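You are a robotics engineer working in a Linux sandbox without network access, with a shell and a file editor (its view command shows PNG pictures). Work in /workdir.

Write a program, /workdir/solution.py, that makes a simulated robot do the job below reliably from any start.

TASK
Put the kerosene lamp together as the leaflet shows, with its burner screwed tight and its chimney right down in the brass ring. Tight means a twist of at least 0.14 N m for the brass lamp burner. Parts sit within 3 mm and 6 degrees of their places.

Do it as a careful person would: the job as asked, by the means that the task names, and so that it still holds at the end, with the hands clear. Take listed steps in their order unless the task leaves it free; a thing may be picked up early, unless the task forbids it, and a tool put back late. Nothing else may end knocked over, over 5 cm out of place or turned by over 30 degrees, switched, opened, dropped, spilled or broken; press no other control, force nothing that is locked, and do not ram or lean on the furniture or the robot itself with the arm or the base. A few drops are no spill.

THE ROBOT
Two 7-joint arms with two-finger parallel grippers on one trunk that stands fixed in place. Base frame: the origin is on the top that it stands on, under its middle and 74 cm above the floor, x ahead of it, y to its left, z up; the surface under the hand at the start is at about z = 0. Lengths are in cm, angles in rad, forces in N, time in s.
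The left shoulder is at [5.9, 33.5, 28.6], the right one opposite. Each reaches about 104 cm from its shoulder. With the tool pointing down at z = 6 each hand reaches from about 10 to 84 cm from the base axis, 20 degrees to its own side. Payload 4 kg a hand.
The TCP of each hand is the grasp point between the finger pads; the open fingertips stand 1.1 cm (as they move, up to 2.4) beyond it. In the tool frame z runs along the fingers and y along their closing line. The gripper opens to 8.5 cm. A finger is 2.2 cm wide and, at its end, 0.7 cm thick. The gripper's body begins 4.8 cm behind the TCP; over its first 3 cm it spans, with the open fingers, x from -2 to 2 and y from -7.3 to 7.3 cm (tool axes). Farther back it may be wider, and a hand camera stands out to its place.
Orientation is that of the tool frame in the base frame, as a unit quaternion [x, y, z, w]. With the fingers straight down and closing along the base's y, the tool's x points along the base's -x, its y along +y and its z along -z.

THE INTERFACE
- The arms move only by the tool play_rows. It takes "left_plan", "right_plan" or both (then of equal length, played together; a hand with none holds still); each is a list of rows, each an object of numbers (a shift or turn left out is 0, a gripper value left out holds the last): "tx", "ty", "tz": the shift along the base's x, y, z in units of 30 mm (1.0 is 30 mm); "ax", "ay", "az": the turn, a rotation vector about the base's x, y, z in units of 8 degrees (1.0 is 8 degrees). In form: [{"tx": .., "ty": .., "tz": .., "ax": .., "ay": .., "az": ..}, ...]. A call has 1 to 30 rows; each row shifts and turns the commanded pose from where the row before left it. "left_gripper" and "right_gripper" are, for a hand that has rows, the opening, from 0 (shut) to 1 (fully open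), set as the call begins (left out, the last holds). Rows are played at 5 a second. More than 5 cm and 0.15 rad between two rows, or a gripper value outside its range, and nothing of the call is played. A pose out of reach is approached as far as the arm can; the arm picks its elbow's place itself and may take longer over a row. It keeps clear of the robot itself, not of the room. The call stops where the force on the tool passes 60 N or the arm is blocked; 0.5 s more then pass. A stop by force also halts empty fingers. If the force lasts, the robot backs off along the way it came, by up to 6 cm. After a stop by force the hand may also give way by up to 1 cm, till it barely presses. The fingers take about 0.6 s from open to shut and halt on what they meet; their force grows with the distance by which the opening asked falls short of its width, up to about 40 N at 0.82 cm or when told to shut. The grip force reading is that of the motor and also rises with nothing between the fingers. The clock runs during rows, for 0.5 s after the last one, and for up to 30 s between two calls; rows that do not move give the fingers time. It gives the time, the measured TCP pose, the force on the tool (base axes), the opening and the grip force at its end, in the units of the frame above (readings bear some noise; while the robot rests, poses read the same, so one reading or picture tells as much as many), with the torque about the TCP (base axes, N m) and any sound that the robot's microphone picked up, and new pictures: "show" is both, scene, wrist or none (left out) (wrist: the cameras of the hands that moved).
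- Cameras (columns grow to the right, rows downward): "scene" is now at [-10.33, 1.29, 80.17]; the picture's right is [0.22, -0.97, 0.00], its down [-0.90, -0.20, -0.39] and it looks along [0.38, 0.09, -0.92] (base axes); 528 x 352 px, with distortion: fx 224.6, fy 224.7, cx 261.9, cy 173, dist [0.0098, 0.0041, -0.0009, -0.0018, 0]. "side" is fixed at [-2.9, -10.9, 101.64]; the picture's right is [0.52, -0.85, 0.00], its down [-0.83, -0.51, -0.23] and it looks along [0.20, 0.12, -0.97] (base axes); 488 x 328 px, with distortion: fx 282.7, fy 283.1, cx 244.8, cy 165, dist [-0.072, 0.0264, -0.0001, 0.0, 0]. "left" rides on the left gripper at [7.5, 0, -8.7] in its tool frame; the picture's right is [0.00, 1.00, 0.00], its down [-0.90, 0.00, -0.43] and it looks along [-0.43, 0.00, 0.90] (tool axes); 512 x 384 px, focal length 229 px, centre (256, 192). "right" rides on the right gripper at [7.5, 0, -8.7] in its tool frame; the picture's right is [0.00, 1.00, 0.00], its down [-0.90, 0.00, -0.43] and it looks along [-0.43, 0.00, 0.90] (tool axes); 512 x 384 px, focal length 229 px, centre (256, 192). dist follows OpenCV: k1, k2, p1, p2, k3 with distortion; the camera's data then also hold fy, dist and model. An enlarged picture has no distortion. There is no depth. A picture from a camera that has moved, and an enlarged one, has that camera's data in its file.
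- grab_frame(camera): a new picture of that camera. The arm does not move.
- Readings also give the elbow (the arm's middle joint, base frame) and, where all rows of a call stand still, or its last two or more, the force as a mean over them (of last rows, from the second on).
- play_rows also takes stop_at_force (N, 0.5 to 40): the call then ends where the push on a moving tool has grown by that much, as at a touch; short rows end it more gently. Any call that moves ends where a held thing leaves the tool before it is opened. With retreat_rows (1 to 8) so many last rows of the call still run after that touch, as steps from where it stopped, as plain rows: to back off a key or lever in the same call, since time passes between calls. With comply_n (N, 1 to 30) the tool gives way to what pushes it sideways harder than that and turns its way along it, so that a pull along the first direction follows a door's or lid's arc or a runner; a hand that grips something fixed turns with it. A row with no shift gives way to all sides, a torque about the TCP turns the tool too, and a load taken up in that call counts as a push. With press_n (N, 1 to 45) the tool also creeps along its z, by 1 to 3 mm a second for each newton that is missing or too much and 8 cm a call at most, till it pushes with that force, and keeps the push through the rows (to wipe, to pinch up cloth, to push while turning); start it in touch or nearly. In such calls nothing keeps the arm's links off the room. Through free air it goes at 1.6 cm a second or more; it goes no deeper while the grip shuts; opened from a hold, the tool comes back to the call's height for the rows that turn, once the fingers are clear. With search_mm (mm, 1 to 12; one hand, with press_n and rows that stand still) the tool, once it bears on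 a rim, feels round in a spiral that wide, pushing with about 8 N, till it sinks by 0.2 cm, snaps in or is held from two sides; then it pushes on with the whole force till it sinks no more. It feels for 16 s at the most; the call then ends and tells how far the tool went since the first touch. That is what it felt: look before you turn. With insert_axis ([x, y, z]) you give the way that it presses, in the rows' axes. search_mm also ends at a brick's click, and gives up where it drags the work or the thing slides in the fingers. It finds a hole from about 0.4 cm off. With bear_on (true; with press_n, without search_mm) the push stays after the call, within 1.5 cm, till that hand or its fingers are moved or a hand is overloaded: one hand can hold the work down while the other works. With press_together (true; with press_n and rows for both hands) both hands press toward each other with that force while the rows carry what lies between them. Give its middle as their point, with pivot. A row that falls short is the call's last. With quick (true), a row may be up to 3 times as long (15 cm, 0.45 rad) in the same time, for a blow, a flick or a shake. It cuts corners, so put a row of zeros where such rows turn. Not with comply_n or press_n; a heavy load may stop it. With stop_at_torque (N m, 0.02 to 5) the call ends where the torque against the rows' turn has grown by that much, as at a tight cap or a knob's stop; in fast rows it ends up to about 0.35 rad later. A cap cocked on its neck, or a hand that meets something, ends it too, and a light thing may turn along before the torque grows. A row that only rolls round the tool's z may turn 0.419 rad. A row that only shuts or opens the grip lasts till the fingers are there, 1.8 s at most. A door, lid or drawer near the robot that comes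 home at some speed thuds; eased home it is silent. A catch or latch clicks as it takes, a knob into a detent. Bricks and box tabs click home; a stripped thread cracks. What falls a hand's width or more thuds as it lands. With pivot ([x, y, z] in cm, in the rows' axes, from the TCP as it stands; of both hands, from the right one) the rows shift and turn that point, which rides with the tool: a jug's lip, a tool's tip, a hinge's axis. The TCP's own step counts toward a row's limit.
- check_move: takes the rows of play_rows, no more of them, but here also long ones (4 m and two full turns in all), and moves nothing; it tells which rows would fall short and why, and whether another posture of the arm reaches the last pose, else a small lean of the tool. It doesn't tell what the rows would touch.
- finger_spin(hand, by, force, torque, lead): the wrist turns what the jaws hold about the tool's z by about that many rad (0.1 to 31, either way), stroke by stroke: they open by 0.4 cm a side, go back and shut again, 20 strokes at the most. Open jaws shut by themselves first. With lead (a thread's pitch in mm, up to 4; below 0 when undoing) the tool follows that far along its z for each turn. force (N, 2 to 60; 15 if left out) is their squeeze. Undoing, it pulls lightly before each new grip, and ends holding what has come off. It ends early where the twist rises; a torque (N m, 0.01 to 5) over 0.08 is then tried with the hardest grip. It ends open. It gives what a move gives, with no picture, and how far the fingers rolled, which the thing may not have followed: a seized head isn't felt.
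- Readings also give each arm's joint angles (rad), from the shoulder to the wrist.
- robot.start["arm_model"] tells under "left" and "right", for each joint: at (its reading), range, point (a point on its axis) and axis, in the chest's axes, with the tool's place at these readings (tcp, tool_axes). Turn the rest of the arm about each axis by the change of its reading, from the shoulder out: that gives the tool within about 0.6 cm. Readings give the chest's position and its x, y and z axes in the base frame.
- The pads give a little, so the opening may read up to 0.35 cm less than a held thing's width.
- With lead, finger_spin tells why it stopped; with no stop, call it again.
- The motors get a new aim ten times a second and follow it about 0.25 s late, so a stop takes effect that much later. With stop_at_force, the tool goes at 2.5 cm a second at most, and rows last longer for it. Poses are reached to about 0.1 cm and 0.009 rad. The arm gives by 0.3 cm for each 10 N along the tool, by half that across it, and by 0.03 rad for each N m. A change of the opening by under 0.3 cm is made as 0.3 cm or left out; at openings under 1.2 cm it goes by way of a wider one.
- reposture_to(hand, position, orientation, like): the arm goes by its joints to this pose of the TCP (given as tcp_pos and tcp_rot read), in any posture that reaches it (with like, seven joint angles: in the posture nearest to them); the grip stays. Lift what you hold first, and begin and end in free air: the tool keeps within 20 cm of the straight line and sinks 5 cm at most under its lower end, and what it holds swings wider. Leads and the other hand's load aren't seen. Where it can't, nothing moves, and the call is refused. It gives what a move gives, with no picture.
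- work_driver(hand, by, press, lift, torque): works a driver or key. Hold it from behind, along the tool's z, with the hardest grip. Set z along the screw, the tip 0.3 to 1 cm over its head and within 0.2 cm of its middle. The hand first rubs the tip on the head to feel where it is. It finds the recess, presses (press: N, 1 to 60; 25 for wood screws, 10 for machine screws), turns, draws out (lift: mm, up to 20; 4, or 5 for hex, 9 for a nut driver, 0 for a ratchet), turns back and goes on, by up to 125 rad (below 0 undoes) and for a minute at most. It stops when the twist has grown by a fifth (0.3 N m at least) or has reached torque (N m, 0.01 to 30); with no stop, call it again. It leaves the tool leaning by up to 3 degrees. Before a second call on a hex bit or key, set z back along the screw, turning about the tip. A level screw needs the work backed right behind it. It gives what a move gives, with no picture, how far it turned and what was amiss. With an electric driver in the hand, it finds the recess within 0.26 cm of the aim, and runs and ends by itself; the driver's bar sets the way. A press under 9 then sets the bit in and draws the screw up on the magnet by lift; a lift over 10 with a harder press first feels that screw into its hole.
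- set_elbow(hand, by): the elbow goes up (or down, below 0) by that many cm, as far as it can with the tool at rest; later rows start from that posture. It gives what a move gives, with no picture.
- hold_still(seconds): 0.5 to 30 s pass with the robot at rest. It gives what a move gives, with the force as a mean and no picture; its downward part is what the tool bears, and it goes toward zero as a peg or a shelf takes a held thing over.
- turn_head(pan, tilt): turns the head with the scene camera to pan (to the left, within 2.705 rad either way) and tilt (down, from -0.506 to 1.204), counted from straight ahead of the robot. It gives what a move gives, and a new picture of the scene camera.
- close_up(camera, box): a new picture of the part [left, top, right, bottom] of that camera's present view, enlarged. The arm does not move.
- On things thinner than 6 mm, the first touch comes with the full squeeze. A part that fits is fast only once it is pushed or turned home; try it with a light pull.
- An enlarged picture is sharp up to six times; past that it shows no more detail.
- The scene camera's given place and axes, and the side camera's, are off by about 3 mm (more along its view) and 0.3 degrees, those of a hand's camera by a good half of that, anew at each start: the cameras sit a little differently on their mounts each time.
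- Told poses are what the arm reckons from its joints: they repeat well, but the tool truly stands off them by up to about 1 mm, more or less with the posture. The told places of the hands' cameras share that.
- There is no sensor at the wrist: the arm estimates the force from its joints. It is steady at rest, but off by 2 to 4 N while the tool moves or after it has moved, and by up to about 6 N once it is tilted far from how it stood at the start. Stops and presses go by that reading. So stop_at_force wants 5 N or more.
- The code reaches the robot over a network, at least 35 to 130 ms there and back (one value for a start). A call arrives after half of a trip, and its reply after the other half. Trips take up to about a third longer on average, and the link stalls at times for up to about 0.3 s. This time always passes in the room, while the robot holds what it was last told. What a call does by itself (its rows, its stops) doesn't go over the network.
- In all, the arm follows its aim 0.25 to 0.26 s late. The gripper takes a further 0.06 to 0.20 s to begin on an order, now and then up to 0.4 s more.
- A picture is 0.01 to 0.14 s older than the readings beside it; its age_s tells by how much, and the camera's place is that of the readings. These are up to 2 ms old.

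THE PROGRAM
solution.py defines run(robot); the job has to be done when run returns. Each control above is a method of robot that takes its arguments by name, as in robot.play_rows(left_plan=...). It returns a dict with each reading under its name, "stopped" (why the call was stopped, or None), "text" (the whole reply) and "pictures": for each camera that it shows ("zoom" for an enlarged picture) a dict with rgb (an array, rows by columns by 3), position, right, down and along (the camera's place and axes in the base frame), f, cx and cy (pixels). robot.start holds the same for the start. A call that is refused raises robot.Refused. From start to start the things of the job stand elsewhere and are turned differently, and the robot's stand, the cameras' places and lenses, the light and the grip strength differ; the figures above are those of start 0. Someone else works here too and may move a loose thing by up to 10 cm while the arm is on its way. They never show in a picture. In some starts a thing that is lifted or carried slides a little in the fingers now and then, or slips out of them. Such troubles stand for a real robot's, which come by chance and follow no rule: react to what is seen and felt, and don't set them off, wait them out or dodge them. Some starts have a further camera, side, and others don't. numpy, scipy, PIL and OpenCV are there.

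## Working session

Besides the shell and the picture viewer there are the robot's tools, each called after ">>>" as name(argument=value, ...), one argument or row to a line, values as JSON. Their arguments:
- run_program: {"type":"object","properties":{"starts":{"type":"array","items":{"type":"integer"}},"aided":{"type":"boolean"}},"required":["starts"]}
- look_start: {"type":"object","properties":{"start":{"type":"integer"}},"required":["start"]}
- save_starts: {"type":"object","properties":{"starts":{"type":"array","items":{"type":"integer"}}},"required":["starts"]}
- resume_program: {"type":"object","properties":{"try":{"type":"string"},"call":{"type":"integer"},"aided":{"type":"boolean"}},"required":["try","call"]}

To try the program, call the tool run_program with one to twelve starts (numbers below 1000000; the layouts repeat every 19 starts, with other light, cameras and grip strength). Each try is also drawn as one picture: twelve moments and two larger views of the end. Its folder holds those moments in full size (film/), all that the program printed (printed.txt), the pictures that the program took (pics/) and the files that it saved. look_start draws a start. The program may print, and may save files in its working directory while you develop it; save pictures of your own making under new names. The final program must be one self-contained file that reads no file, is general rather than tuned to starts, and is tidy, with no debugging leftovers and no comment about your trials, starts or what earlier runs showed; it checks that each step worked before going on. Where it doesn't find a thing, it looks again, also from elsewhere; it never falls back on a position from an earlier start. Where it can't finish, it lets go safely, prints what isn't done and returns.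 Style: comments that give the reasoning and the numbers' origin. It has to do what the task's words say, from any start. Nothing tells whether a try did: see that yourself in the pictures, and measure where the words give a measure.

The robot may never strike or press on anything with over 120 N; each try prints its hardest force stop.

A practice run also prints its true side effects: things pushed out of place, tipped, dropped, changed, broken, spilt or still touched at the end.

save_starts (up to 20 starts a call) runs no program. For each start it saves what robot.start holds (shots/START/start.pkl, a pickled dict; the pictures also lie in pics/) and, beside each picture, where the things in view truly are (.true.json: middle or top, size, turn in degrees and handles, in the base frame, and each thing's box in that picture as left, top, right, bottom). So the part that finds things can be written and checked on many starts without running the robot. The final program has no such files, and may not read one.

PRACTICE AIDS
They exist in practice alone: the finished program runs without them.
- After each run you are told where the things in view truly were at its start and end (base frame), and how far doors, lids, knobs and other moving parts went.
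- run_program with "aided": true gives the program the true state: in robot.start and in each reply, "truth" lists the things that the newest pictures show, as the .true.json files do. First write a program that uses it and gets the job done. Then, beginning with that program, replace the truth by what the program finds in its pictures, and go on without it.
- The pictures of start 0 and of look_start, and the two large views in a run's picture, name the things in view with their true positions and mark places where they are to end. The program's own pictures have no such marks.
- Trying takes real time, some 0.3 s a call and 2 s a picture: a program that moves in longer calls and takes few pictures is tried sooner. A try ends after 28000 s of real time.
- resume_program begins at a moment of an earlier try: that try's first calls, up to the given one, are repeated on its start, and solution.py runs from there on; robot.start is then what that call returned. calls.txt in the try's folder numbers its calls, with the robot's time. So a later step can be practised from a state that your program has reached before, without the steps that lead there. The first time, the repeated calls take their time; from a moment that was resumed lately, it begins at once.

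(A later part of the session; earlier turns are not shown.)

```bash
cd /workdir; python3 -c "
import json,glob,pickle
for i in range(19):
    s=pickle.load(open(f'shots/{i}/start.pkl','rb'))
    print('---',i,s['left_tcp_pos'],s['right_tcp_pos'],s['chest position'],s['head pan, tilt'],list(s['pictures']),s['pictures']['scene']['position'],s['pictures']['scene']['f'],s['pictures']['scene']['rgb'].shape)
    seen={}
    for f in sorted(glob.glob(f'shots/{i}/pics/*.true.json')):
        t=json.load(open(f))
        for o in (t if isinstance(t,list) else t.get('things',[])):
            seen.setdefault(o['name'],o)
    for n,o in sorted(seen.items()):
        print('   ',{k:v for k,v in o.items() if k!='box'})
"
```

```text
--- 0 [40.8, 21.3, 28.2] [42.96, -16.36, 34.2] [-0.0, -0.01, 28.57] [0.223, 1.169] ['scene', 'right', 'left', 'side'] [-10.33   1.29  80.17] 224.6 (352, 528, 3)
    {'name': 'brass chimney ring', 'centre': [18.8, -3.0, 1.0], 'size': [5.8, 5.8, 1.9], 'yaw': -40.0, 'tilt': 0, 'foot_top_z': [0.0, 1.9]}
    {'name': 'brass lamp burner', 'centre': [22.7, 36.0, 4.4], 'size': [3.8, 3.8, 4.1], 'yaw': -98.0, 'tilt': 0, 'foot_top_z': [2.3, 6.4]}
    {'name': 'glass lamp chimney', 'centre': [16.2, -22.7, 7.0], 'size': [6.9, 6.7, 14.0], 'yaw': 48.0, 'tilt': 0, 'foot_top_z': [0.0, 14.0]}
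    {'name': 'green lamp base', 'centre': [21.5, 14.2, 4.1], 'size': [13.0, 9.6, 8.2], 'yaw': -50.0, 'tilt': 0, 'foot_top_z': [0.0, 8.2]}
    {'name': 'lamp wick', 'centre': [21.9, 30.0, 4.4], 'size': [1.4, 1.4, 7.6], 'yaw': -98.0, 'tilt': 0, 'foot_top_z': [0.6, 8.2]}
    {'name': 'leaflet', 'centre': [48.2, 8.0, 13.3], 'size': [42.0, 19.3, 26.5], 'yaw': -86.0, 'tilt': 0, 'foot_top_z': [0.0, 26.5]}
    {'name': 'steel flame dome', 'centre': [0.7, 24.2, 1.6], 'size': [3.2, 3.2, 3.2], 'yaw': -175.0, 'tilt': 0, 'foot_top_z': [0.0, 3.2]}
    {'name': 'wooden parts holder', 'centre': [22.3, 33.0, 1.5], 'size': [12.0, 6.0, 3.0], 'yaw': -98.0, 'tilt': 0, 'foot_top_z': [0.0, 3.0]}
--- 1 [54.31, -0.36, 31.83] [35.07, -51.64, 34.74] [0.02, 0.0, 28.57] [-0.11, 1.037] ['scene', 'right', 'left', 'side'] [-9.31 -0.74 81.01] 268.9 (352, 528, 3)
    {'name': 'brass chimney ring', 'centre': [30.5, -23.7, 1.0], 'size': [5.8, 5.8, 1.9], 'yaw': 39.0, 'tilt': 0, 'foot_top_z': [0.0, 1.9]}
    {'name': 'brass lamp burner', 'centre': [18.6, 27.5, 4.4], 'size': [3.8, 3.8, 4.1], 'yaw': -96.0, 'tilt': 0, 'foot_top_z': [2.3, 6.4]}
    {'name': 'glass lamp chimney', 'centre': [23.3, -43.9, 7.0], 'size': [6.9, 6.7, 14.0], 'yaw': 11.0, 'tilt': 0, 'foot_top_z': [0.0, 14.0]}
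    {'name': 'green lamp base', 'centre': [21.0, 1.5, 4.1], 'size': [13.0, 9.6, 8.2], 'yaw': 149.0, 'tilt': 0, 'foot_top_z': [0.0, 8.2]}
    {'name': 'lamp wick', 'centre': [18.0, 21.5, 4.4], 'size': [1.4, 1.4, 7.6], 'yaw': -96.0, 'tilt': 0, 'foot_top_z': [0.6, 8.2]}
    {'name': 'leaflet', 'centre': [44.6, 6.5, 13.3], 'size': [42.0, 19.3, 26.5], 'yaw': -94.0, 'tilt': 0, 'foot_top_z': [0.0, 26.5]}
    {'name': 'steel flame dome', 'centre': [25.0, -10.0, 1.6], 'size': [3.2, 3.2, 3.2], 'yaw': 116.0, 'tilt': 0, 'foot_top_z': [0.0, 3.2]}
--- 2 [41.07, 20.7, 28.3] [35.92, -11.36, 37.54] [0.01, -0.01, 28.57] [-0.058, 1.201] ['scene', 'right', 'left', 'side'] [-10.42  -0.32  80.  ] 231.1 (352, 528, 3)
    {'name': 'brass chimney ring', 'centre': [19.2, 0.5, 1.0], 'size': [5.8, 5.8, 1.9], 'yaw': 30.0, 'tilt': 0, 'foot_top_z': [0.0, 1.9]}
    {'name': 'brass lamp burner', 'centre': [27.3, 40.6, 4.4], 'size': [3.8, 3.8, 4.1], 'yaw': -70.0, 'tilt': 0, 'foot_top_z': [2.3, 6.4]}
    {'name': 'glass lamp chimney', 'centre': [25.8, -23.3, 7.0], 'size': [6.9, 6.7, 14.0], 'yaw': -174.0, 'tilt': 0, 'foot_top_z': [0.0, 14.0]}
    {'name': 'green lamp base', 'centre': [17.3, 14.7, 4.1], 'size': [13.0, 9.6, 8.2], 'yaw': 147.0, 'tilt': 0, 'foot_top_z': [0.0, 8.2]}
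    {'name': 'lamp wick', 'centre': [29.3, 35.0, 4.4], 'size': [1.4, 1.4, 7.6], 'yaw': -70.0, 'tilt': 0, 'foot_top_z': [0.6, 8.2]}
    {'name': 'leaflet', 'centre': [45.2, 14.4, 13.3], 'size': [42.0, 19.3, 26.5], 'yaw': -91.0, 'tilt': 0, 'foot_top_z': [0.0, 26.5]}
    {'name': 'steel flame dome', 'centre': [36.2, 51.3, 1.6], 'size': [3.2, 3.2, 3.2], 'yaw': -122.0, 'tilt': 0, 'foot_top_z': [0.0, 3.2]}
    {'name': 'wooden parts holder', 'centre': [28.3, 37.8, 1.5], 'size': [12.0, 6.0, 3.0], 'yaw': -70.0, 'tilt': 0, 'foot_top_z': [0.0, 3.0]}
--- 3 [46.02, -1.45, 37.78] [41.23, -35.43, 31.92] [-0.02, 0.01, 28.58] [0.298, 1.201] ['scene', 'right', 'left', 'side'] [-10.66   1.64  79.99] 219.7 (352, 528, 3)
    {'name': 'brass chimney ring', 'centre': [41.1, -14.2, 1.0], 'size': [5.8, 5.8, 1.9], 'yaw': 57.0, 'tilt': 0, 'foot_top_z': [0.0, 1.9]}
    {'name': 'brass lamp burner', 'centre': [17.2, 28.3, 4.4], 'size': [3.8, 3.8, 4.1], 'yaw': -90.0, 'tilt': 0, 'foot_top_z': [2.3, 6.4]}
    {'name': 'glass lamp chimney', 'centre': [17.9, -18.4, 7.0], 'size': [6.9, 6.7, 14.0], 'yaw': 70.0, 'tilt': 0, 'foot_top_z': [0.0, 14.0]}
    {'name': 'green lamp base', 'centre': [20.8, -1.9, 4.1], 'size': [13.0, 9.6, 8.2], 'yaw': 7.0, 'tilt': 0, 'foot_top_z': [0.0, 8.2]}
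    {'name': 'lamp wick', 'centre': [17.3, 22.3, 4.4], 'size': [1.4, 1.4, 7.6], 'yaw': -90.0, 'tilt': 0, 'foot_top_z': [0.6, 8.2]}
    {'name': 'leaflet', 'centre': [41.3, 14.7, 13.3], 'size': [42.0, 19.3, 26.5], 'yaw': -95.0, 'tilt': 0, 'foot_top_z': [0.0, 26.5]}
    {'name': 'steel flame dome', 'centre': [8.5, -2.8, 1.6], 'size': [3.2, 3.2, 3.2], 'yaw': 65.0, 'tilt': 0, 'foot_top_z': [0.0, 3.2]}
--- 4 [36.39, 9.28, 36.25] [46.49, -28.06, 27.05] [0.01, 0.0, 28.58] [0.099, 1.136] ['scene', 'right', 'left', 'side'] [-9.97  0.6  80.36] 241.6 (352, 528, 3)
    {'name': 'brass chimney ring', 'centre': [19.7, -11.8, 1.0], 'size': [5.8, 5.8, 1.9], 'yaw': 111.0, 'tilt': 0, 'foot_top_z': [0.0, 1.9]}
    {'name': 'brass lamp burner', 'centre': [24.4, 33.8, 4.4], 'size': [3.8, 3.8, 4.1], 'yaw': -119.0, 'tilt': 0, 'foot_top_z': [2.3, 6.4]}
    {'name': 'glass lamp chimney', 'centre': [28.9, -25.4, 7.0], 'size': [6.9, 6.7, 14.0], 'yaw': -49.0, 'tilt': 0, 'foot_top_z': [0.0, 14.0]}
    {'name': 'green lamp base', 'centre': [22.1, 9.8, 4.1], 'size': [13.0, 9.6, 8.2], 'yaw': 38.0, 'tilt': 0, 'foot_top_z': [0.0, 8.2]}
    {'name': 'lamp wick', 'centre': [21.5, 28.6, 4.4], 'size': [1.4, 1.4, 7.6], 'yaw': -119.0, 'tilt': 0, 'foot_top_z': [0.6, 8.2]}
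    {'name': 'leaflet', 'centre': [53.6, 16.4, 13.3], 'size': [42.0, 19.3, 26.5], 'yaw': -88.0, 'tilt': 0, 'foot_top_z': [0.0, 26.5]}
    {'name': 'steel flame dome', 'centre': [38.1, 28.4, 1.6], 'size': [3.2, 3.2, 3.2], 'yaw': 124.0, 'tilt': 0, 'foot_top_z': [0.0, 3.2]}
    {'name': 'wooden parts holder', 'centre': [23.0, 31.2, 1.5], 'size': [12.0, 6.0, 3.0], 'yaw': -119.0, 'tilt': 0, 'foot_top_z': [0.0, 3.0]}
--- 5 [45.91, -2.38, 37.76] [39.42, -56.12, 36.71] [0.01, 0.02, 28.58] [0.026, 1.101] ['scene', 'right', 'left', 'side'] [-9.7   0.17 80.58] 258.9 (352, 528, 3)
    {'name': 'brass chimney ring', 'centre': [25.9, -28.5, 1.0], 'size': [5.8, 5.8, 1.9], 'yaw': 25.0, 'tilt': 0, 'foot_top_z': [0.0, 1.9]}
    {'name': 'brass lamp burner', 'centre': [24.2, 29.9, 4.4], 'size': [3.8, 3.8, 4.1], 'yaw': -109.0, 'tilt': 0, 'foot_top_z': [2.3, 6.4]}
    {'name': 'glass lamp chimney', 'centre': [37.4, -30.6, 7.0], 'size': [6.9, 6.7, 14.0], 'yaw': 106.0, 'tilt': 0, 'foot_top_z': [0.0, 14.0]}
    {'name': 'green lamp base', 'centre': [22.3, -10.5, 4.1], 'size': [13.0, 9.6, 8.2], 'yaw': -68.0, 'tilt': 0, 'foot_top_z': [0.0, 8.2]}
    {'name': 'lamp wick', 'centre': [22.2, 24.3, 4.4], 'size': [1.4, 1.4, 7.6], 'yaw': -109.0, 'tilt': 0, 'foot_top_z': [0.6, 8.2]}
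    {'name': 'leaflet', 'centre': [50.8, -1.7, 13.3], 'size': [42.0, 19.3, 26.5], 'yaw': -94.0, 'tilt': 0, 'foot_top_z': [0.0, 26.5]}
    {'name': 'steel flame dome', 'centre': [34.9, 2.9, 1.6], 'size': [3.2, 3.2, 3.2], 'yaw': 154.0, 'tilt': 0, 'foot_top_z': [0.0, 3.2]}
--- 6 [54.14, 4.66, 29.89] [46.67, -27.91, 28.6] [0.01, -0.0, 28.6] [-0.047, 1.154] ['scene', 'right', 'left', 'side'] [-10.08  -0.28  80.26] 206.7 (352, 528, 3)
    {'name': 'brass chimney ring', 'centre': [26.5, -10.4, 1.0], 'size': [5.8, 5.8, 1.9], 'yaw': -73.0, 'tilt': 0, 'foot_top_z': [0.0, 1.9]}
    {'name': 'brass lamp burner', 'centre': [27.7, 37.7, 4.4], 'size': [3.8, 3.8, 4.1], 'yaw': -101.0, 'tilt': 0, 'foot_top_z': [2.3, 6.4]}
    {'name': 'glass lamp chimney', 'centre': [22.3, -28.1, 7.0], 'size': [6.9, 6.7, 14.0], 'yaw': -144.0, 'tilt': 0, 'foot_top_z': [0.0, 14.0]}
    {'name': 'green lamp base', 'centre': [13.4, 12.4, 4.1], 'size': [13.0, 9.6, 8.2], 'yaw': -111.0, 'tilt': 0, 'foot_top_z': [0.0, 8.2]}
    {'name': 'lamp wick', 'centre': [26.5, 31.9, 4.4], 'size': [1.4, 1.4, 7.6], 'yaw': -101.0, 'tilt': 0, 'foot_top_z': [0.6, 8.2]}
    {'name': 'leaflet', 'centre': [47.3, 12.1, 13.3], 'size': [42.0, 19.3, 26.5], 'yaw': -91.0, 'tilt': 0, 'foot_top_z': [0.0, 26.5]}
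    {'name': 'steel flame dome', 'centre': [26.3, 21.9, 1.6], 'size': [3.2, 3.2, 3.2], 'yaw': -173.0, 'tilt': 0, 'foot_top_z': [0.0, 3.2]}
--- 7 [37.95, 25.9, 36.61] [36.71, -8.37, 33.74] [-0.0, 0.01, 28.57] [0.187, 1.176] ['scene', 'right', 'left', 'side'] [-10.33   1.07  80.13] 221.7 (352, 528, 3)
    {'name': 'brass chimney ring', 'centre': [7.2, -14.2, 1.0], 'size': [5.8, 5.8, 1.9], 'yaw': 77.0, 'tilt': 0, 'foot_top_z': [0.0, 1.9]}
    {'name': 'brass lamp burner', 'centre': [36.8, 46.1, 4.4], 'size': [3.8, 3.8, 4.1], 'yaw': -97.0, 'tilt': 0, 'foot_top_z': [2.3, 6.4]}
    {'name': 'glass lamp chimney', 'centre': [28.7, -23.9, 7.0], 'size': [6.9, 6.7, 14.0], 'yaw': 118.0, 'tilt': 0, 'foot_top_z': [0.0, 14.0]}
    {'name': 'green lamp base', 'centre': [27.9, 24.8, 4.1], 'size': [13.0, 9.6, 8.2], 'yaw': 50.0, 'tilt': 0, 'foot_top_z': [0.0, 8.2]}
    {'name': 'lamp wick', 'centre': [36.1, 40.2, 4.4], 'size': [1.4, 1.4, 7.6], 'yaw': -97.0, 'tilt': 0, 'foot_top_z': [0.6, 8.2]}
    {'name': 'leaflet', 'centre': [51.4, 10.2, 13.3], 'size': [42.0, 19.3, 26.5], 'yaw': -102.0, 'tilt': 0, 'foot_top_z': [0.0, 26.5]}
    {'name': 'steel flame dome', 'centre': [18.6, 12.1, 1.6], 'size': [3.2, 3.2, 3.2], 'yaw': 126.0, 'tilt': 0, 'foot_top_z': [0.0, 3.2]}
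    {'name': 'wooden parts holder', 'centre': [36.5, 43.2, 1.5], 'size': [12.0, 6.0, 3.0], 'yaw': -97.0, 'tilt': 0, 'foot_top_z': [0.0, 3.0]}
--- 8 [45.79, -4.16, 37.76] [41.72, -46.79, 31.36] [0.01, -0.01, 28.58] [-0.356, 1.122] ['scene', 'right', 'left', 'side'] [-10.23  -2.15  80.46] 224.0 (352, 528, 3)
    {'name': 'brass chimney ring', 'centre': [34.0, -26.1, 1.0], 'size': [5.8, 5.8, 1.9], 'yaw': 148.0, 'tilt': 0, 'foot_top_z': [0.0, 1.9]}
    {'name': 'brass lamp burner', 'centre': [11.0, 16.0, 4.4], 'size': [3.8, 3.8, 4.1], 'yaw': -102.0, 'tilt': 0, 'foot_top_z': [2.3, 6.4]}
    {'name': 'glass lamp chimney', 'centre': [34.0, -43.9, 7.0], 'size': [6.9, 6.7, 14.0], 'yaw': 31.0, 'tilt': 0, 'foot_top_z': [0.0, 14.0]}
    {'name': 'green lamp base', 'centre': [15.8, -11.8, 4.1], 'size': [13.0, 9.6, 8.2], 'yaw': 137.0, 'tilt': 0, 'foot_top_z': [0.0, 8.2]}
    {'name': 'lamp wick', 'centre': [9.8, 10.1, 4.4], 'size': [1.4, 1.4, 7.6], 'yaw': -102.0, 'tilt': 0, 'foot_top_z': [0.6, 8.2]}
    {'name': 'leaflet', 'centre': [53.2, -14.6, 13.3], 'size': [42.0, 19.3, 26.5], 'yaw': -95.0, 'tilt': 0, 'foot_top_z': [0.0, 26.5]}
    {'name': 'steel flame dome', 'centre': [35.9, 2.1, 1.6], 'size': [3.2, 3.2, 3.2], 'yaw': 156.0, 'tilt': 0, 'foot_top_z': [0.0, 3.2]}
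--- 9 [45.84, -3.63, 36.82] [42.89, -61.81, 27.81] [-0.01, 0.0, 28.59] [0.047, 1.124] ['scene', 'right', 'left', 'side'] [-9.86  0.29 80.44] 200.0 (352, 528, 3)
    {'name': 'brass chimney ring', 'centre': [21.7, -27.3, 1.0], 'size': [5.8, 5.8, 1.9], 'yaw': -38.0, 'tilt': 0, 'foot_top_z': [0.0, 1.9]}
    {'name': 'brass lamp burner', 'centre': [26.8, 31.1, 4.4], 'size': [3.8, 3.8, 4.1], 'yaw': -70.0, 'tilt': 0, 'foot_top_z': [2.3, 6.4]}
    {'name': 'glass lamp chimney', 'centre': [22.4, -44.6, 7.0], 'size': [6.9, 6.7, 14.0], 'yaw': 148.0, 'tilt': 0, 'foot_top_z': [0.0, 14.0]}
    {'name': 'green lamp base', 'centre': [21.5, -12.0, 4.1], 'size': [13.0, 9.6, 8.2], 'yaw': -62.0, 'tilt': 0, 'foot_top_z': [0.0, 8.2]}
    {'name': 'lamp wick', 'centre': [28.8, 25.5, 4.4], 'size': [1.4, 1.4, 7.6], 'yaw': -70.0, 'tilt': 0, 'foot_top_z': [0.6, 8.2]}
    {'name': 'leaflet', 'centre': [44.5, -13.4, 13.3], 'size': [42.0, 19.3, 26.5], 'yaw': -92.0, 'tilt': 0, 'foot_top_z': [0.0, 26.5]}
    {'name': 'steel flame dome', 'centre': [24.7, 5.9, 1.6], 'size': [3.2, 3.2, 3.2], 'yaw': -154.0, 'tilt': 0, 'foot_top_z': [0.0, 3.2]}
--- 10 [45.47, -6.7, 37.28] [42.8, -45.85, 37.7] [0.02, 0.01, 28.58] [-0.415, 1.121] ['scene', 'right', 'left', 'side'] [-10.36  -2.49  80.47] 274.6 (352, 528, 3)
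    {'name': 'brass chimney ring', 'centre': [26.9, -5.7, 1.0], 'size': [5.8, 5.8, 1.9], 'yaw': 146.0, 'tilt': 0, 'foot_top_z': [0.0, 1.9]}
    {'name': 'brass lamp burner', 'centre': [7.8, 18.2, 4.4], 'size': [3.8, 3.8, 4.1], 'yaw': -93.0, 'tilt': 0, 'foot_top_z': [2.3, 6.4]}
    {'name': 'glass lamp chimney', 'centre': [32.0, -33.5, 7.0], 'size': [6.9, 6.7, 14.0], 'yaw': -179.0, 'tilt': 0, 'foot_top_z': [0.0, 14.0]}
    {'name': 'green lamp base', 'centre': [16.7, -19.5, 4.1], 'size': [13.0, 9.6, 8.2], 'yaw': 2.0, 'tilt': 0, 'foot_top_z': [0.0, 8.2]}
    {'name': 'lamp wick', 'centre': [7.5, 12.2, 4.4], 'size': [1.4, 1.4, 7.6], 'yaw': -93.0, 'tilt': 0, 'foot_top_z': [0.6, 8.2]}
    {'name': 'leaflet', 'centre': [47.5, -0.9, 13.3], 'size': [42.0, 19.3, 26.5], 'yaw': -80.0, 'tilt': 0, 'foot_top_z': [0.0, 26.5]}
    {'name': 'steel flame dome', 'centre': [11.8, -5.8, 1.6], 'size': [3.2, 3.2, 3.2], 'yaw': -114.0, 'tilt': 0, 'foot_top_z': [0.0, 3.2]}
--- 11 [39.19, 37.7, 29.54] [45.3, -7.61, 36.44] [0.01, 0.0, 28.58] [0.241, 1.201] ['scene', 'right', 'left', 'side'] [-10.57   1.34  80.  ] 233.2 (352, 528, 3)
    {'name': 'brass chimney ring', 'centre': [10.5, 7.8, 1.0], 'size': [5.8, 5.8, 1.9], 'yaw': -119.0, 'tilt': 0, 'foot_top_z': [0.0, 1.9]}
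    {'name': 'brass lamp burner', 'centre': [27.5, 55.0, 4.4], 'size': [3.8, 3.8, 4.1], 'yaw': -94.0, 'tilt': 0, 'foot_top_z': [2.3, 6.4]}
    {'name': 'glass lamp chimney', 'centre': [21.7, -8.6, 7.0], 'size': [6.9, 6.7, 14.0], 'yaw': 26.0, 'tilt': 0, 'foot_top_z': [0.0, 14.0]}
    {'name': 'green lamp base', 'centre': [24.8, 12.1, 4.1], 'size': [13.0, 9.6, 8.2], 'yaw': -180.0, 'tilt': 0, 'foot_top_z': [0.0, 8.2]}
    {'name': 'lamp wick', 'centre': [27.1, 49.0, 4.4], 'size': [1.4, 1.4, 7.6], 'yaw': -94.0, 'tilt': 0, 'foot_top_z': [0.6, 8.2]}
    {'name': 'leaflet', 'centre': [49.3, 30.8, 13.3], 'size': [42.0, 19.3, 26.5], 'yaw': -89.0, 'tilt': 0, 'foot_top_z': [0.0, 26.5]}
    {'name': 'steel flame dome', 'centre': [36.0, 64.7, 1.6], 'size': [3.2, 3.2, 3.2], 'yaw': -57.0, 'tilt': 0, 'foot_top_z': [0.0, 3.2]}
    {'name': 'wooden parts holder', 'centre': [27.3, 52.0, 1.5], 'size': [12.0, 6.0, 3.0], 'yaw': -94.0, 'tilt': 0, 'foot_top_z': [0.0, 3.0]}
--- 12 [44.59, 11.3, 32.75] [49.84, -21.72, 27.63] [0.01, -0.01, 28.59] [0.384, 1.201] ['scene', 'right', 'left', 'side'] [-10.82   2.1   80.  ] 269.2 (352, 528, 3)
    {'name': 'brass chimney ring', 'centre': [20.4, -5.7, 1.0], 'size': [5.8, 5.8, 1.9], 'yaw': 39.0, 'tilt': 0, 'foot_top_z': [0.0, 1.9]}
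    {'name': 'brass lamp burner', 'centre': [22.3, 40.2, 4.4], 'size': [3.8, 3.8, 4.1], 'yaw': -125.0, 'tilt': 0, 'foot_top_z': [2.3, 6.4]}
    {'name': 'glass lamp chimney', 'centre': [15.4, -19.0, 7.0], 'size': [6.9, 6.7, 14.0], 'yaw': 21.0, 'tilt': 0, 'foot_top_z': [0.0, 14.0]}
    {'name': 'green lamp base', 'centre': [16.6, 8.7, 4.1], 'size': [13.0, 9.6, 8.2], 'yaw': 22.0, 'tilt': 0, 'foot_top_z': [0.0, 8.2]}
    {'name': 'lamp wick', 'centre': [18.9, 35.2, 4.4], 'size': [1.4, 1.4, 7.6], 'yaw': -125.0, 'tilt': 0, 'foot_top_z': [0.6, 8.2]}
    {'name': 'leaflet', 'centre': [50.5, 9.3, 13.3], 'size': [42.0, 19.3, 26.5], 'yaw': -82.0, 'tilt': 0, 'foot_top_z': [0.0, 26.5]}
    {'name': 'steel flame dome', 'centre': [30.8, 38.9, 1.6], 'size': [3.2, 3.2, 3.2], 'yaw': -116.0, 'tilt': 0, 'foot_top_z': [0.0, 3.2]}
--- 13 [45.89, -3.22, 37.77] [40.4, -42.36, 27.76] [0.0, -0.0, 28.59] [-0.091, 1.091] ['scene', 'right', 'left', 'side'] [-9.65 -0.59 80.65] 210.8 (352, 528, 3)
    {'name': 'brass chimney ring', 'centre': [9.2, -22.9, 1.0], 'size': [5.8, 5.8, 1.9], 'yaw': -25.0, 'tilt': 0, 'foot_top_z': [0.0, 1.9]}
    {'name': 'brass lamp burner', 'centre': [28.3, 27.6, 4.4], 'size': [3.8, 3.8, 4.1], 'yaw': -123.0, 'tilt': 0, 'foot_top_z': [2.3, 6.4]}
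    {'name': 'glass lamp chimney', 'centre': [25.1, -29.5, 7.0], 'size': [6.9, 6.7, 14.0], 'yaw': 11.0, 'tilt': 0, 'foot_top_z': [0.0, 14.0]}
    {'name': 'green lamp base', 'centre': [21.9, -0.8, 4.1], 'size': [13.0, 9.6, 8.2], 'yaw': 10.0, 'tilt': 0, 'foot_top_z': [0.0, 8.2]}
    {'name': 'lamp wick', 'centre': [25.1, 22.6, 4.4], 'size': [1.4, 1.4, 7.6], 'yaw': -123.0, 'tilt': 0, 'foot_top_z': [0.6, 8.2]}
    {'name': 'leaflet', 'centre': [53.8, 6.1, 13.3], 'size': [42.0, 19.3, 26.5], 'yaw': -80.0, 'tilt': 0, 'foot_top_z': [0.0, 26.5]}
    {'name': 'steel flame dome', 'centre': [35.8, 2.9, 1.6], 'size': [3.2, 3.2, 3.2], 'yaw': 113.0, 'tilt': 0, 'foot_top_z': [0.0, 3.2]}
--- 14 [51.01, 40.28, 32.89] [45.28, -8.09, 27.98] [-0.01, 0.0, 28.57] [0.119, 1.201] ['scene', 'right', 'left', 'side'] [-10.45   0.67  80.  ] 246.7 (352, 528, 3)
    {'name': 'brass chimney ring', 'centre': [23.4, -5.9, 1.0], 'size': [5.8, 5.8, 1.9], 'yaw': 179.0, 'tilt': 0, 'foot_top_z': [0.0, 1.9]}
    {'name': 'brass lamp burner', 'centre': [29.4, 46.5, 4.4], 'size': [3.8, 3.8, 4.1], 'yaw': -105.0, 'tilt': 0, 'foot_top_z': [2.3, 6.4]}
    {'name': 'glass lamp chimney', 'centre': [12.9, -19.1, 7.0], 'size': [6.9, 6.7, 14.0], 'yaw': 117.0, 'tilt': 0, 'foot_top_z': [0.0, 14.0]}
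    {'name': 'green lamp base', 'centre': [19.8, 21.6, 4.1], 'size': [13.0, 9.6, 8.2], 'yaw': 80.0, 'tilt': 0, 'foot_top_z': [0.0, 8.2]}
    {'name': 'lamp wick', 'centre': [27.8, 40.7, 4.4], 'size': [1.4, 1.4, 7.6], 'yaw': -105.0, 'tilt': 0, 'foot_top_z': [0.6, 8.2]}
    {'name': 'leaflet', 'centre': [50.6, -1.4, 13.3], 'size': [42.0, 19.3, 26.5], 'yaw': -76.0, 'tilt': 0, 'foot_top_z': [0.0, 26.5]}
    {'name': 'steel flame dome', 'centre': [29.9, 7.6, 1.6], 'size': [3.2, 3.2, 3.2], 'yaw': -67.0, 'tilt': 0, 'foot_top_z': [0.0, 3.2]}
    {'name': 'wooden parts holder', 'centre': [28.6, 43.6, 1.5], 'size': [12.0, 6.0, 3.0], 'yaw': -105.0, 'tilt': 0, 'foot_top_z': [0.0, 3.0]}
--- 15 [37.03, -6.72, 37.75] [37.29, -57.31, 31.79] [0.01, -0.0, 28.6] [-0.099, 1.096] ['scene', 'right', 'left', 'side'] [-9.7  -0.63 80.62] 224.1 (352, 528, 3)
    {'name': 'brass chimney ring', 'centre': [22.5, -25.2, 1.0], 'size': [5.8, 5.8, 1.9], 'yaw': 157.0, 'tilt': 0, 'foot_top_z': [0.0, 1.9]}
    {'name': 'brass lamp burner', 'centre': [22.2, 25.7, 4.4], 'size': [3.8, 3.8, 4.1], 'yaw': -79.0, 'tilt': 0, 'foot_top_z': [2.3, 6.4]}
    {'name': 'glass lamp chimney', 'centre': [35.5, -23.8, 7.0], 'size': [6.9, 6.7, 14.0], 'yaw': -81.0, 'tilt': 0, 'foot_top_z': [0.0, 14.0]}
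    {'name': 'green lamp base', 'centre': [21.0, -12.1, 4.1], 'size': [13.0, 9.6, 8.2], 'yaw': -145.0, 'tilt': 0, 'foot_top_z': [0.0, 8.2]}
    {'name': 'lamp wick', 'centre': [23.4, 19.8, 4.4], 'size': [1.4, 1.4, 7.6], 'yaw': -79.0, 'tilt': 0, 'foot_top_z': [0.6, 8.2]}
    {'name': 'leaflet', 'centre': [51.1, 6.5, 13.3], 'size': [42.0, 19.3, 26.5], 'yaw': -100.0, 'tilt': 0, 'foot_top_z': [0.0, 26.5]}
    {'name': 'steel flame dome', 'centre': [23.8, 10.8, 1.6], 'size': [3.2, 3.2, 3.2], 'yaw': 95.0, 'tilt': 0, 'foot_top_z': [0.0, 3.2]}
--- 16 [45.98, -1.28, 37.74] [40.2, -42.73, 30.18] [0.01, 0.0, 28.58] [-0.131, 1.19] ['scene', 'right', 'left', 'side'] [-10.38  -0.74  80.05] 225.9 (352, 528, 3)
    {'name': 'brass chimney ring', 'centre': [24.5, -24.8, 1.0], 'size': [5.8, 5.8, 1.9], 'yaw': 107.0, 'tilt': 0, 'foot_top_z': [0.0, 1.9]}
    {'name': 'brass lamp burner', 'centre': [17.5, 33.2, 4.4], 'size': [3.8, 3.8, 4.1], 'yaw': -79.0, 'tilt': 0, 'foot_top_z': [2.3, 6.4]}
    {'name': 'glass lamp chimney', 'centre': [20.5, -39.8, 7.0], 'size': [6.9, 6.7, 14.0], 'yaw': 59.0, 'tilt': 0, 'foot_top_z': [0.0, 14.0]}
    {'name': 'green lamp base', 'centre': [18.3, 7.9, 4.1], 'size': [13.0, 9.6, 8.2], 'yaw': 141.0, 'tilt': 0, 'foot_top_z': [0.0, 8.2]}
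    {'name': 'lamp wick', 'centre': [18.6, 27.3, 4.4], 'size': [1.4, 1.4, 7.6], 'yaw': -79.0, 'tilt': 0, 'foot_top_z': [0.6, 8.2]}
    {'name': 'leaflet', 'centre': [52.5, -6.7, 13.3], 'size': [42.0, 19.3, 26.5], 'yaw': -95.0, 'tilt': 0, 'foot_top_z': [0.0, 26.5]}
    {'name': 'steel flame dome', 'centre': [28.7, -16.3, 1.6], 'size': [3.2, 3.2, 3.2], 'yaw': 75.0, 'tilt': 0, 'foot_top_z': [0.0, 3.2]}
--- 17 [45.76, -4.61, 37.73] [44.11, -60.96, 29.52] [-0.0, 0.01, 28.58] [-0.853, 1.091] ['scene', 'right', 'left', 'side'] [-11.8   -4.8   80.66] 222.0 (352, 528, 3)
    {'name': 'brass chimney ring', 'centre': [24.4, -34.2, 1.0], 'size': [5.8, 5.8, 1.9], 'yaw': 22.0, 'tilt': 0, 'foot_top_z': [0.0, 1.9]}
    {'name': 'brass lamp burner', 'centre': [4.0, -11.6, 4.4], 'size': [3.8, 3.8, 4.1], 'yaw': -7.0, 'tilt': 0, 'foot_top_z': [2.3, 6.4]}
    {'name': 'glass lamp chimney', 'centre': [34.4, -50.5, 7.0], 'size': [6.9, 6.7, 14.0], 'yaw': -119.0, 'tilt': 0, 'foot_top_z': [0.0, 14.0]}
    {'name': 'green lamp base', 'centre': [39.6, -24.9, 4.1], 'size': [13.0, 9.6, 8.2], 'yaw': -28.0, 'tilt': 0, 'foot_top_z': [0.0, 8.2]}
    {'name': 'lamp wick', 'centre': [9.9, -12.3, 4.4], 'size': [1.4, 1.4, 7.6], 'yaw': -7.0, 'tilt': 0, 'foot_top_z': [0.6, 8.2]}
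    {'name': 'leaflet', 'centre': [49.6, -2.8, 13.3], 'size': [42.0, 19.3, 26.5], 'yaw': -54.0, 'tilt': 0, 'foot_top_z': [0.0, 26.5]}
    {'name': 'steel flame dome', 'centre': [24.8, -17.2, 1.6], 'size': [3.2, 3.2, 3.2], 'yaw': -39.0, 'tilt': 0, 'foot_top_z': [0.0, 3.2]}
--- 18 [49.84, 21.7, 27.61] [42.88, -16.65, 35.99] [0.01, 0.0, 28.59] [-0.133, 1.101] ['scene', 'right', 'left', 'side'] [-9.76 -0.84 80.59] 258.0 (352, 528, 3)
    {'name': 'brass chimney ring', 'centre': [21.9, 1.2, 1.0], 'size': [5.8, 5.8, 1.9], 'yaw': -2.0, 'tilt': 0, 'foot_top_z': [0.0, 1.9]}
    {'name': 'brass lamp burner', 'centre': [13.0, 21.5, 4.4], 'size': [3.8, 3.8, 4.1], 'yaw': -93.0, 'tilt': 0, 'foot_top_z': [2.3, 6.4]}
    {'name': 'glass lamp chimney', 'centre': [30.4, -27.3, 7.0], 'size': [6.9, 6.7, 14.0], 'yaw': 155.0, 'tilt': 0, 'foot_top_z': [0.0, 14.0]}
    {'name': 'green lamp base', 'centre': [25.5, 14.0, 4.1], 'size': [13.0, 9.6, 8.2], 'yaw': -99.0, 'tilt': 0, 'foot_top_z': [0.0, 8.2]}
    {'name': 'lamp wick', 'centre': [12.7, 15.5, 4.4], 'size': [1.4, 1.4, 7.6], 'yaw': -93.0, 'tilt': 0, 'foot_top_z': [0.6, 8.2]}
    {'name': 'leaflet', 'centre': [51.4, -3.4, 13.3], 'size': [42.0, 19.3, 26.5], 'yaw': -98.0, 'tilt': 0, 'foot_top_z': [0.0, 26.5]}
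    {'name': 'steel flame dome', 'centre': [30.8, -10.2, 1.6], 'size': [3.2, 3.2, 3.2], 'yaw': -153.0, 'tilt': 0, 'foot_top_z': [0.0, 3.2]}
```

```bash
cd /workdir; mkdir -p tmp; cat > tmp/mont.py <<'E'
import sys,cv2,numpy as np
def mont(ims,cols,out,scale=1):
    ims=[cv2.resize(i,None,fx=scale,fy=scale,interpolation=cv2.INTER_CUBIC if scale>1 else cv2.INTER_AREA) if scale!=1 else i for i in ims]
    h=max(i.shape[0] for i in ims);w=max(i.shape[1] for i in ims)
    rows=(len(ims)+cols-1)//cols
    M=np.zeros((rows*h,cols*w,3),np.uint8)
    for k,i in enumerate(ims):
        r,c=divmod(k,cols);M[r*h:r*h+i.shape[0],c*w:c*w+i.shape[1]]=i
    cv2.imwrite(out,M)
if __name__=='__main__':
    out=sys.argv[1];cols=int(sys.argv[2]);scale=float(sys.argv[3])
    ims=[]
    for f in sys.argv[4:]:
        i=cv2.imread(f); cv2.putText(i,f[-28:],(3,12),0,0.4,(0,255,255),1); ims.append(i)
    mont(ims,cols,out,scale)
E
python3 tmp/mont.py tmp/a.png 3 1 shots/{1,2,3,4,5,6,7,8,9}/pics/000_scene.png
python3 tmp/mont.py tmp/b.png 3 1 shots/{10,11,12,13,14,15,16,17,18}/pics/000_scene.png
cat > solution.py <<'E'
import numpy as np
def run(robot):
    r=robot.close_up(camera="scene",box=[220,50,352,148])
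    print(r["text"]); print({k:(v if k!='rgb' else v.shape) for k,v in r["pictures"]["zoom"].items()})
    robot.close_up(camera="scene",box=[220,55,290,105])
    robot.close_up(camera="scene",box=[280,55,352,110])
    robot.close_up(camera="scene",box=[220,95,290,145])
    robot.close_up(camera="scene",box=[280,98,352,148])
    robot.close_up(camera="scene",box=[180,135,270,195])
    robot.close_up(camera="scene",box=[275,165,370,225])
    robot.close_up(camera="scene",box=[170,190,250,245])
    r=robot.grab_frame(camera="left")
    print(r["text"]); print(r.keys())
    robot.close_up(camera="left",box=[140,100,340,300])
    robot.close_up(camera="left",box=[0,100,200,300])
    robot.close_up(camera="right",box=[270,90,470,290])
    print([a for a in dir(robot)])
E
```

```text
(no output)
```

>>> run_program(
  starts=[0],
)

```text
start 0: the program ran to its end; ended at 1 s after 12 calls; force stops 0; side effects: none; picture: runs/002_start0/film.png
truly, at the start (base frame, cm): green lamp base middle [21.5, 14.2, 4.1], turned -50.0 degrees; lamp wick middle [21.9, 30.0, 4.4], turned -98.0 degrees; brass chimney ring middle [18.8, -3.0, 1.0], turned -40.0 degrees; steel flame dome middle [0.7, 24.2, 1.6], turned -175.0 degrees; glass lamp chimney middle [16.2, -22.7, 7.0], turned 48.0 degrees; brass lamp burner middle [22.7, 36.0, 4.4], turned -98.0 degrees; leaflet middle [48.2, 8.0, 13.3], turned -86.0 degrees; wooden parts holder middle [22.3, 33.0, 1.5], turned -98.0 degrees
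truly, at the end (base frame, cm): green lamp base middle [21.5, 14.2, 4.1], turned -50.0 degrees; lamp wick middle [21.9, 30.0, 4.4], turned -98.0 degrees; brass chimney ring middle [18.8, -3.0, 1.0], turned -40.0 degrees; steel flame dome middle [0.7, 24.2, 1.6], turned -175.0 degrees; glass lamp chimney middle [16.2, -22.7, 7.0], turned 48.0 degrees; brass lamp burner middle [22.7, 36.0, 4.4], turned -98.0 degrees; leaflet middle [48.2, 8.0, 13.3], turned -86.0 degrees; wooden parts holder middle [22.3, 33.0, 1.5], turned -98.0 degrees
3.63 times; it has an f, cx and cy of its own
{'position': array([-10.33,   1.29,  80.17]), 'right': array([ 0.2221, -0.975 ,  0.    ]), 'down': array([-0.8977, -0.2045, -0.3904]), 'along': array([ 0.3806,  0.0867, -0.9207]), 'f': 816.2, 'cx': 176.2, 'cy': 444.6, 'age_s': 0.025, 'rgb': (354, 528, 3)}
taken
dict_keys(['stopped', 'text', 'taken', 'pictures'])
['Refused', '__class__', '__delattr__', '__dict__', '__dir__', '__doc__', '__eq__', '__firstlineno__', '__format__', '__ge__', '__getattr__', '__getattribute__', '__getstate__', '__gt__', '__hash__', '__init__', '__init_subclass__', '__le__', '__lt__', '__module__', '__ne__', '__new__', '__reduce__', '__reduce_ex__', '__repr__', '__setattr__', '__sizeof__', '__static_attributes__', '__str__', '__subclasshook__', '__weakref__', '_answer', '_n', 'start']
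```

View /workdir/tmp/a.png

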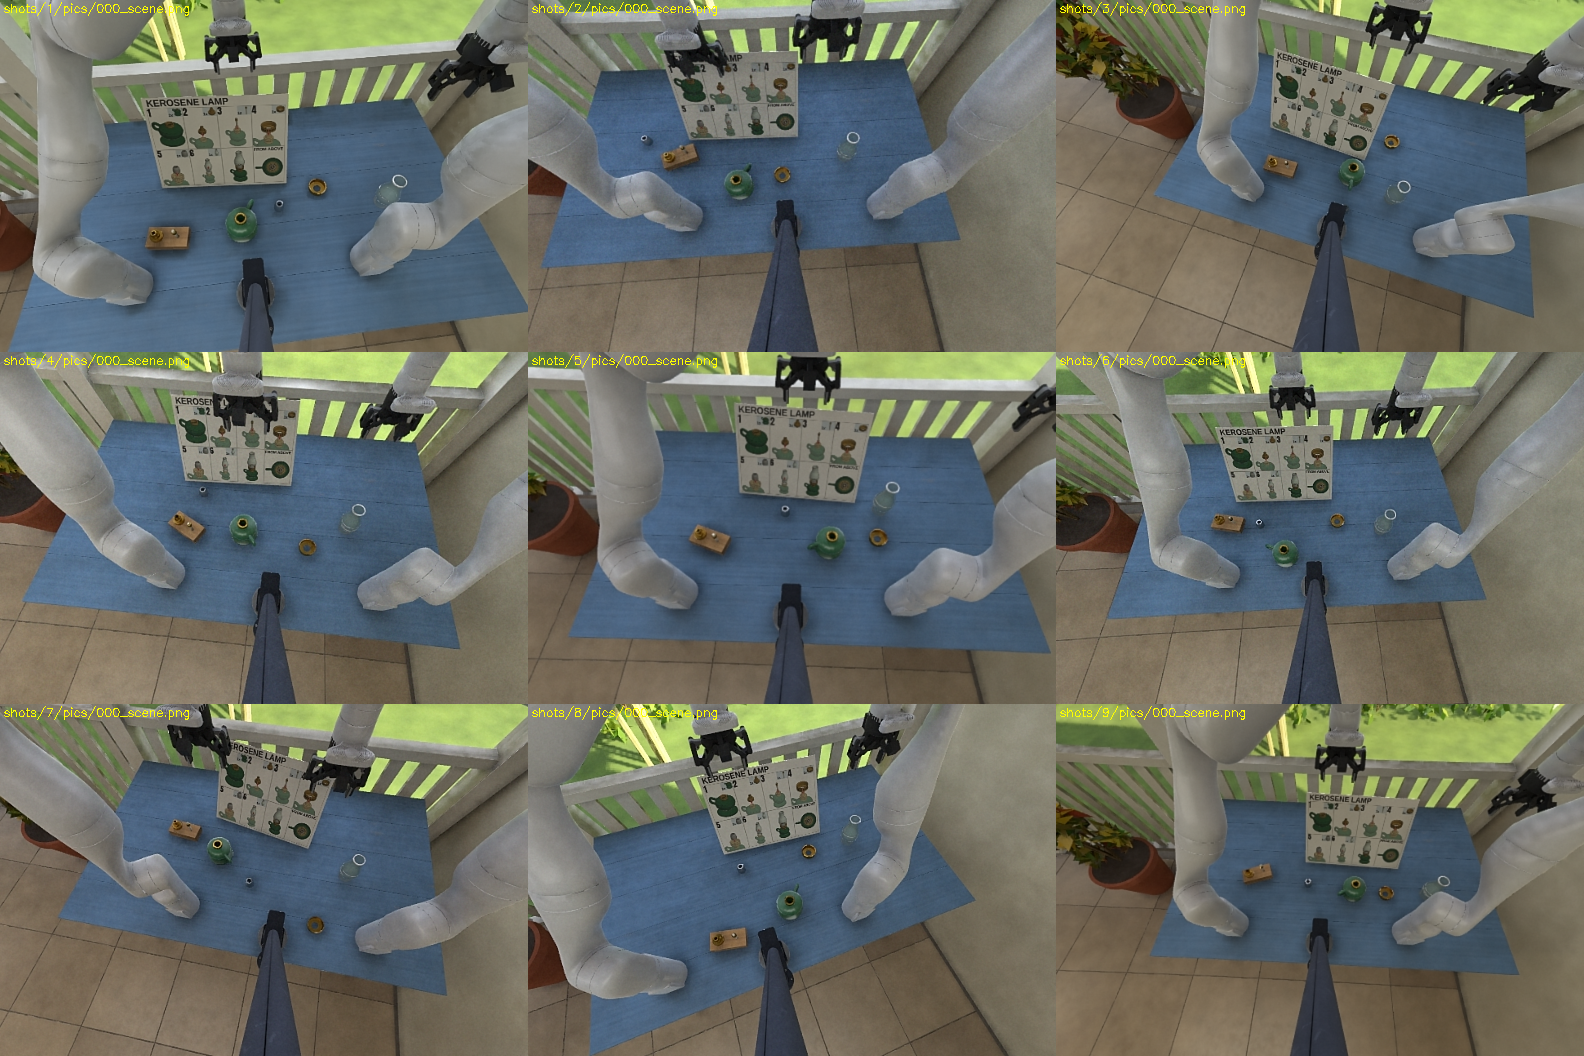

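View /workdir/tmp/b.png

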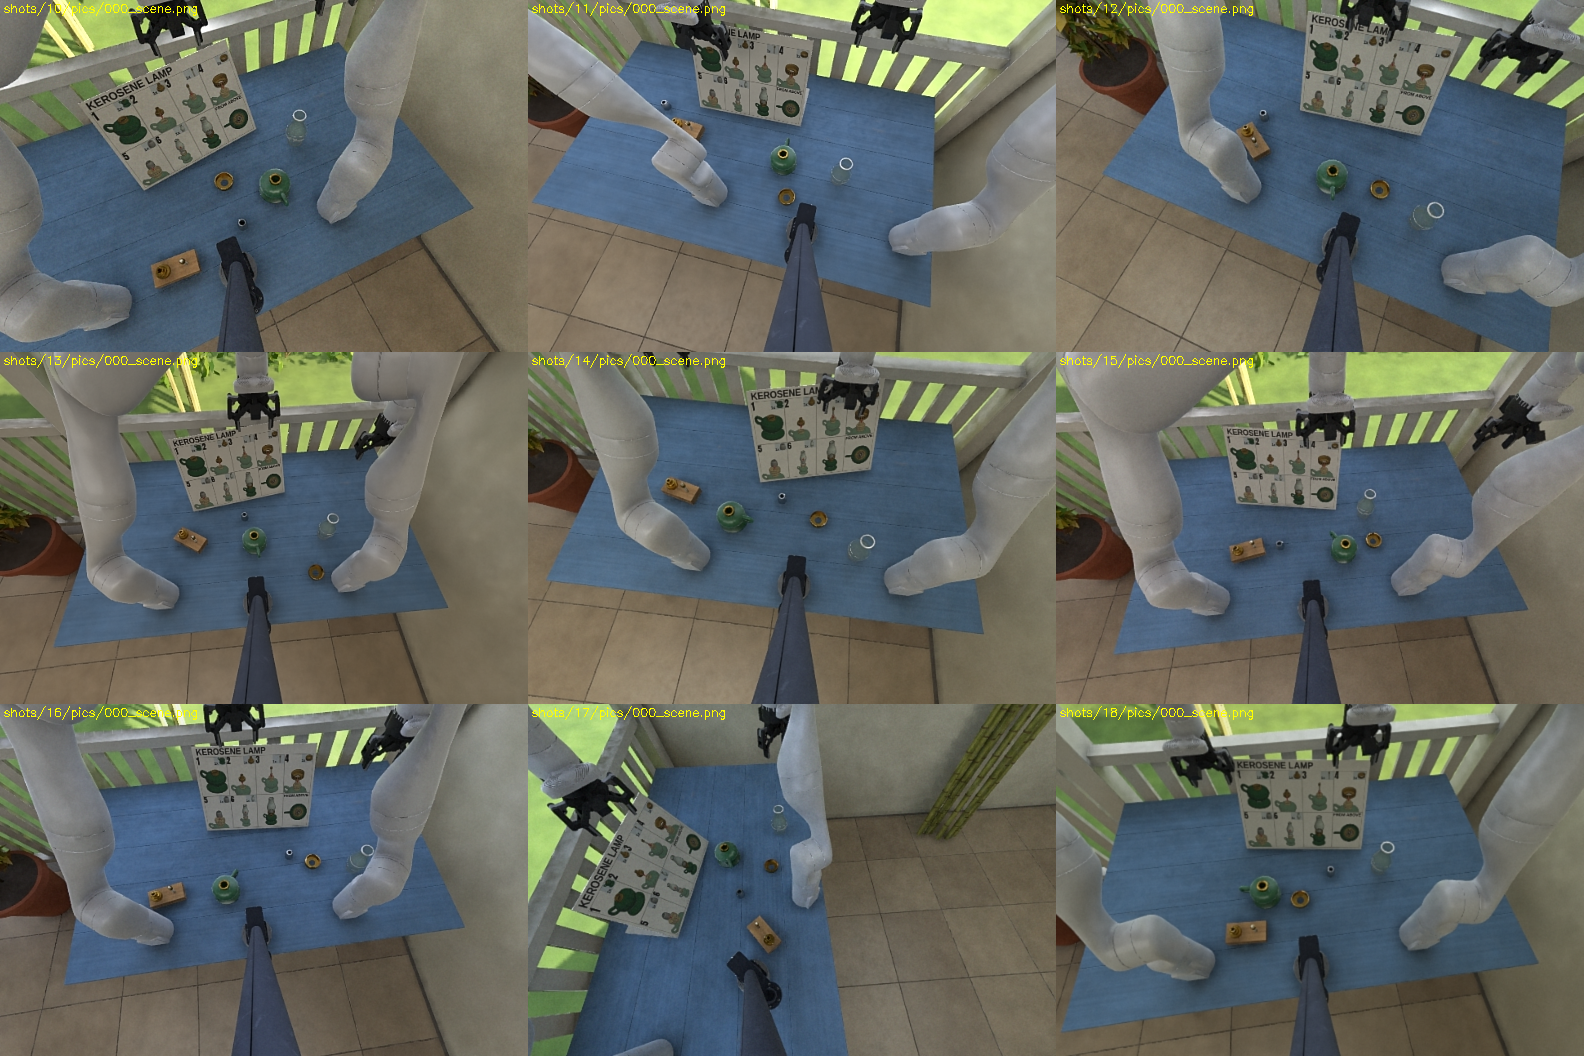

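```bash
cd /workdir; ls runs/002_start0 runs/002_start0/pics; cat runs/002_start0/printed.txt runs/002_start0/calls.txt; cd runs/002_start0/pics; python3 /workdir/tmp/mont.py /workdir/tmp/a.png 3 1 $(ls *zoom*.png | head -9);  python3 /workdir/tmp/mont.py /workdir/tmp/b.png 3 1 $(ls *zoom*.png | tail -3)
```

```text
runs/002_start0:
calls.txt
film
film.png
pics
printed.txt
solution.py

runs/002_start0/pics:
000_left.json
000_left.png
000_right.json
000_right.png
000_scene.json
000_scene.png
000_side.json
000_side.png
001_zoom.json
001_zoom.png
002_zoom.json
002_zoom.png
003_zoom.json
003_zoom.png
004_zoom.json
004_zoom.png
005_zoom.json
005_zoom.png
006_zoom.json
006_zoom.png
007_zoom.json
007_zoom.png
008_zoom.json
008_zoom.png
009_left.json
009_left.png
010_zoom.json
010_zoom.png
011_zoom.json
011_zoom.png
012_zoom.json
012_zoom.png
3.63 times; it has an f, cx and cy of its own
{'position': array([-10.33,   1.29,  80.17]), 'right': array([ 0.2221, -0.975 ,  0.    ]), 'down': array([-0.8977, -0.2045, -0.3904]), 'along': array([ 0.3806,  0.0867, -0.9207]), 'f': 816.2, 'cx': 176.2, 'cy': 444.6, 'age_s': 0.025, 'rgb': (354, 528, 3)}
taken
dict_keys(['stopped', 'text', 'taken', 'pictures'])
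['Refused', '__class__', '__delattr__', '__dict__', '__dir__', '__doc__', '__eq__', '__firstlineno__', '__format__', '__ge__', '__getattr__', '__getattribute__', '__getstate__', '__gt__', '__hash__', '__init__', '__init_subclass__', '__le__', '__lt__', '__module__', '__ne__', '__new__', '__reduce__', '__reduce_ex__', '__repr__', '__setattr__', '__sizeof__', '__static_attributes__', '__str__', '__subclasshook__', '__weakref__', '_answer', '_n', 'start']
1 0.1 s close_up
2 0.1 s close_up
3 0.2 s close_up
4 0.2 s close_up
5 0.3 s close_up
6 0.3 s close_up
7 0.4 s close_up
8 0.4 s close_up
9 0.5 s grab_frame
10 0.5 s close_up
11 0.6 s close_up
12 0.7 s close_up
```

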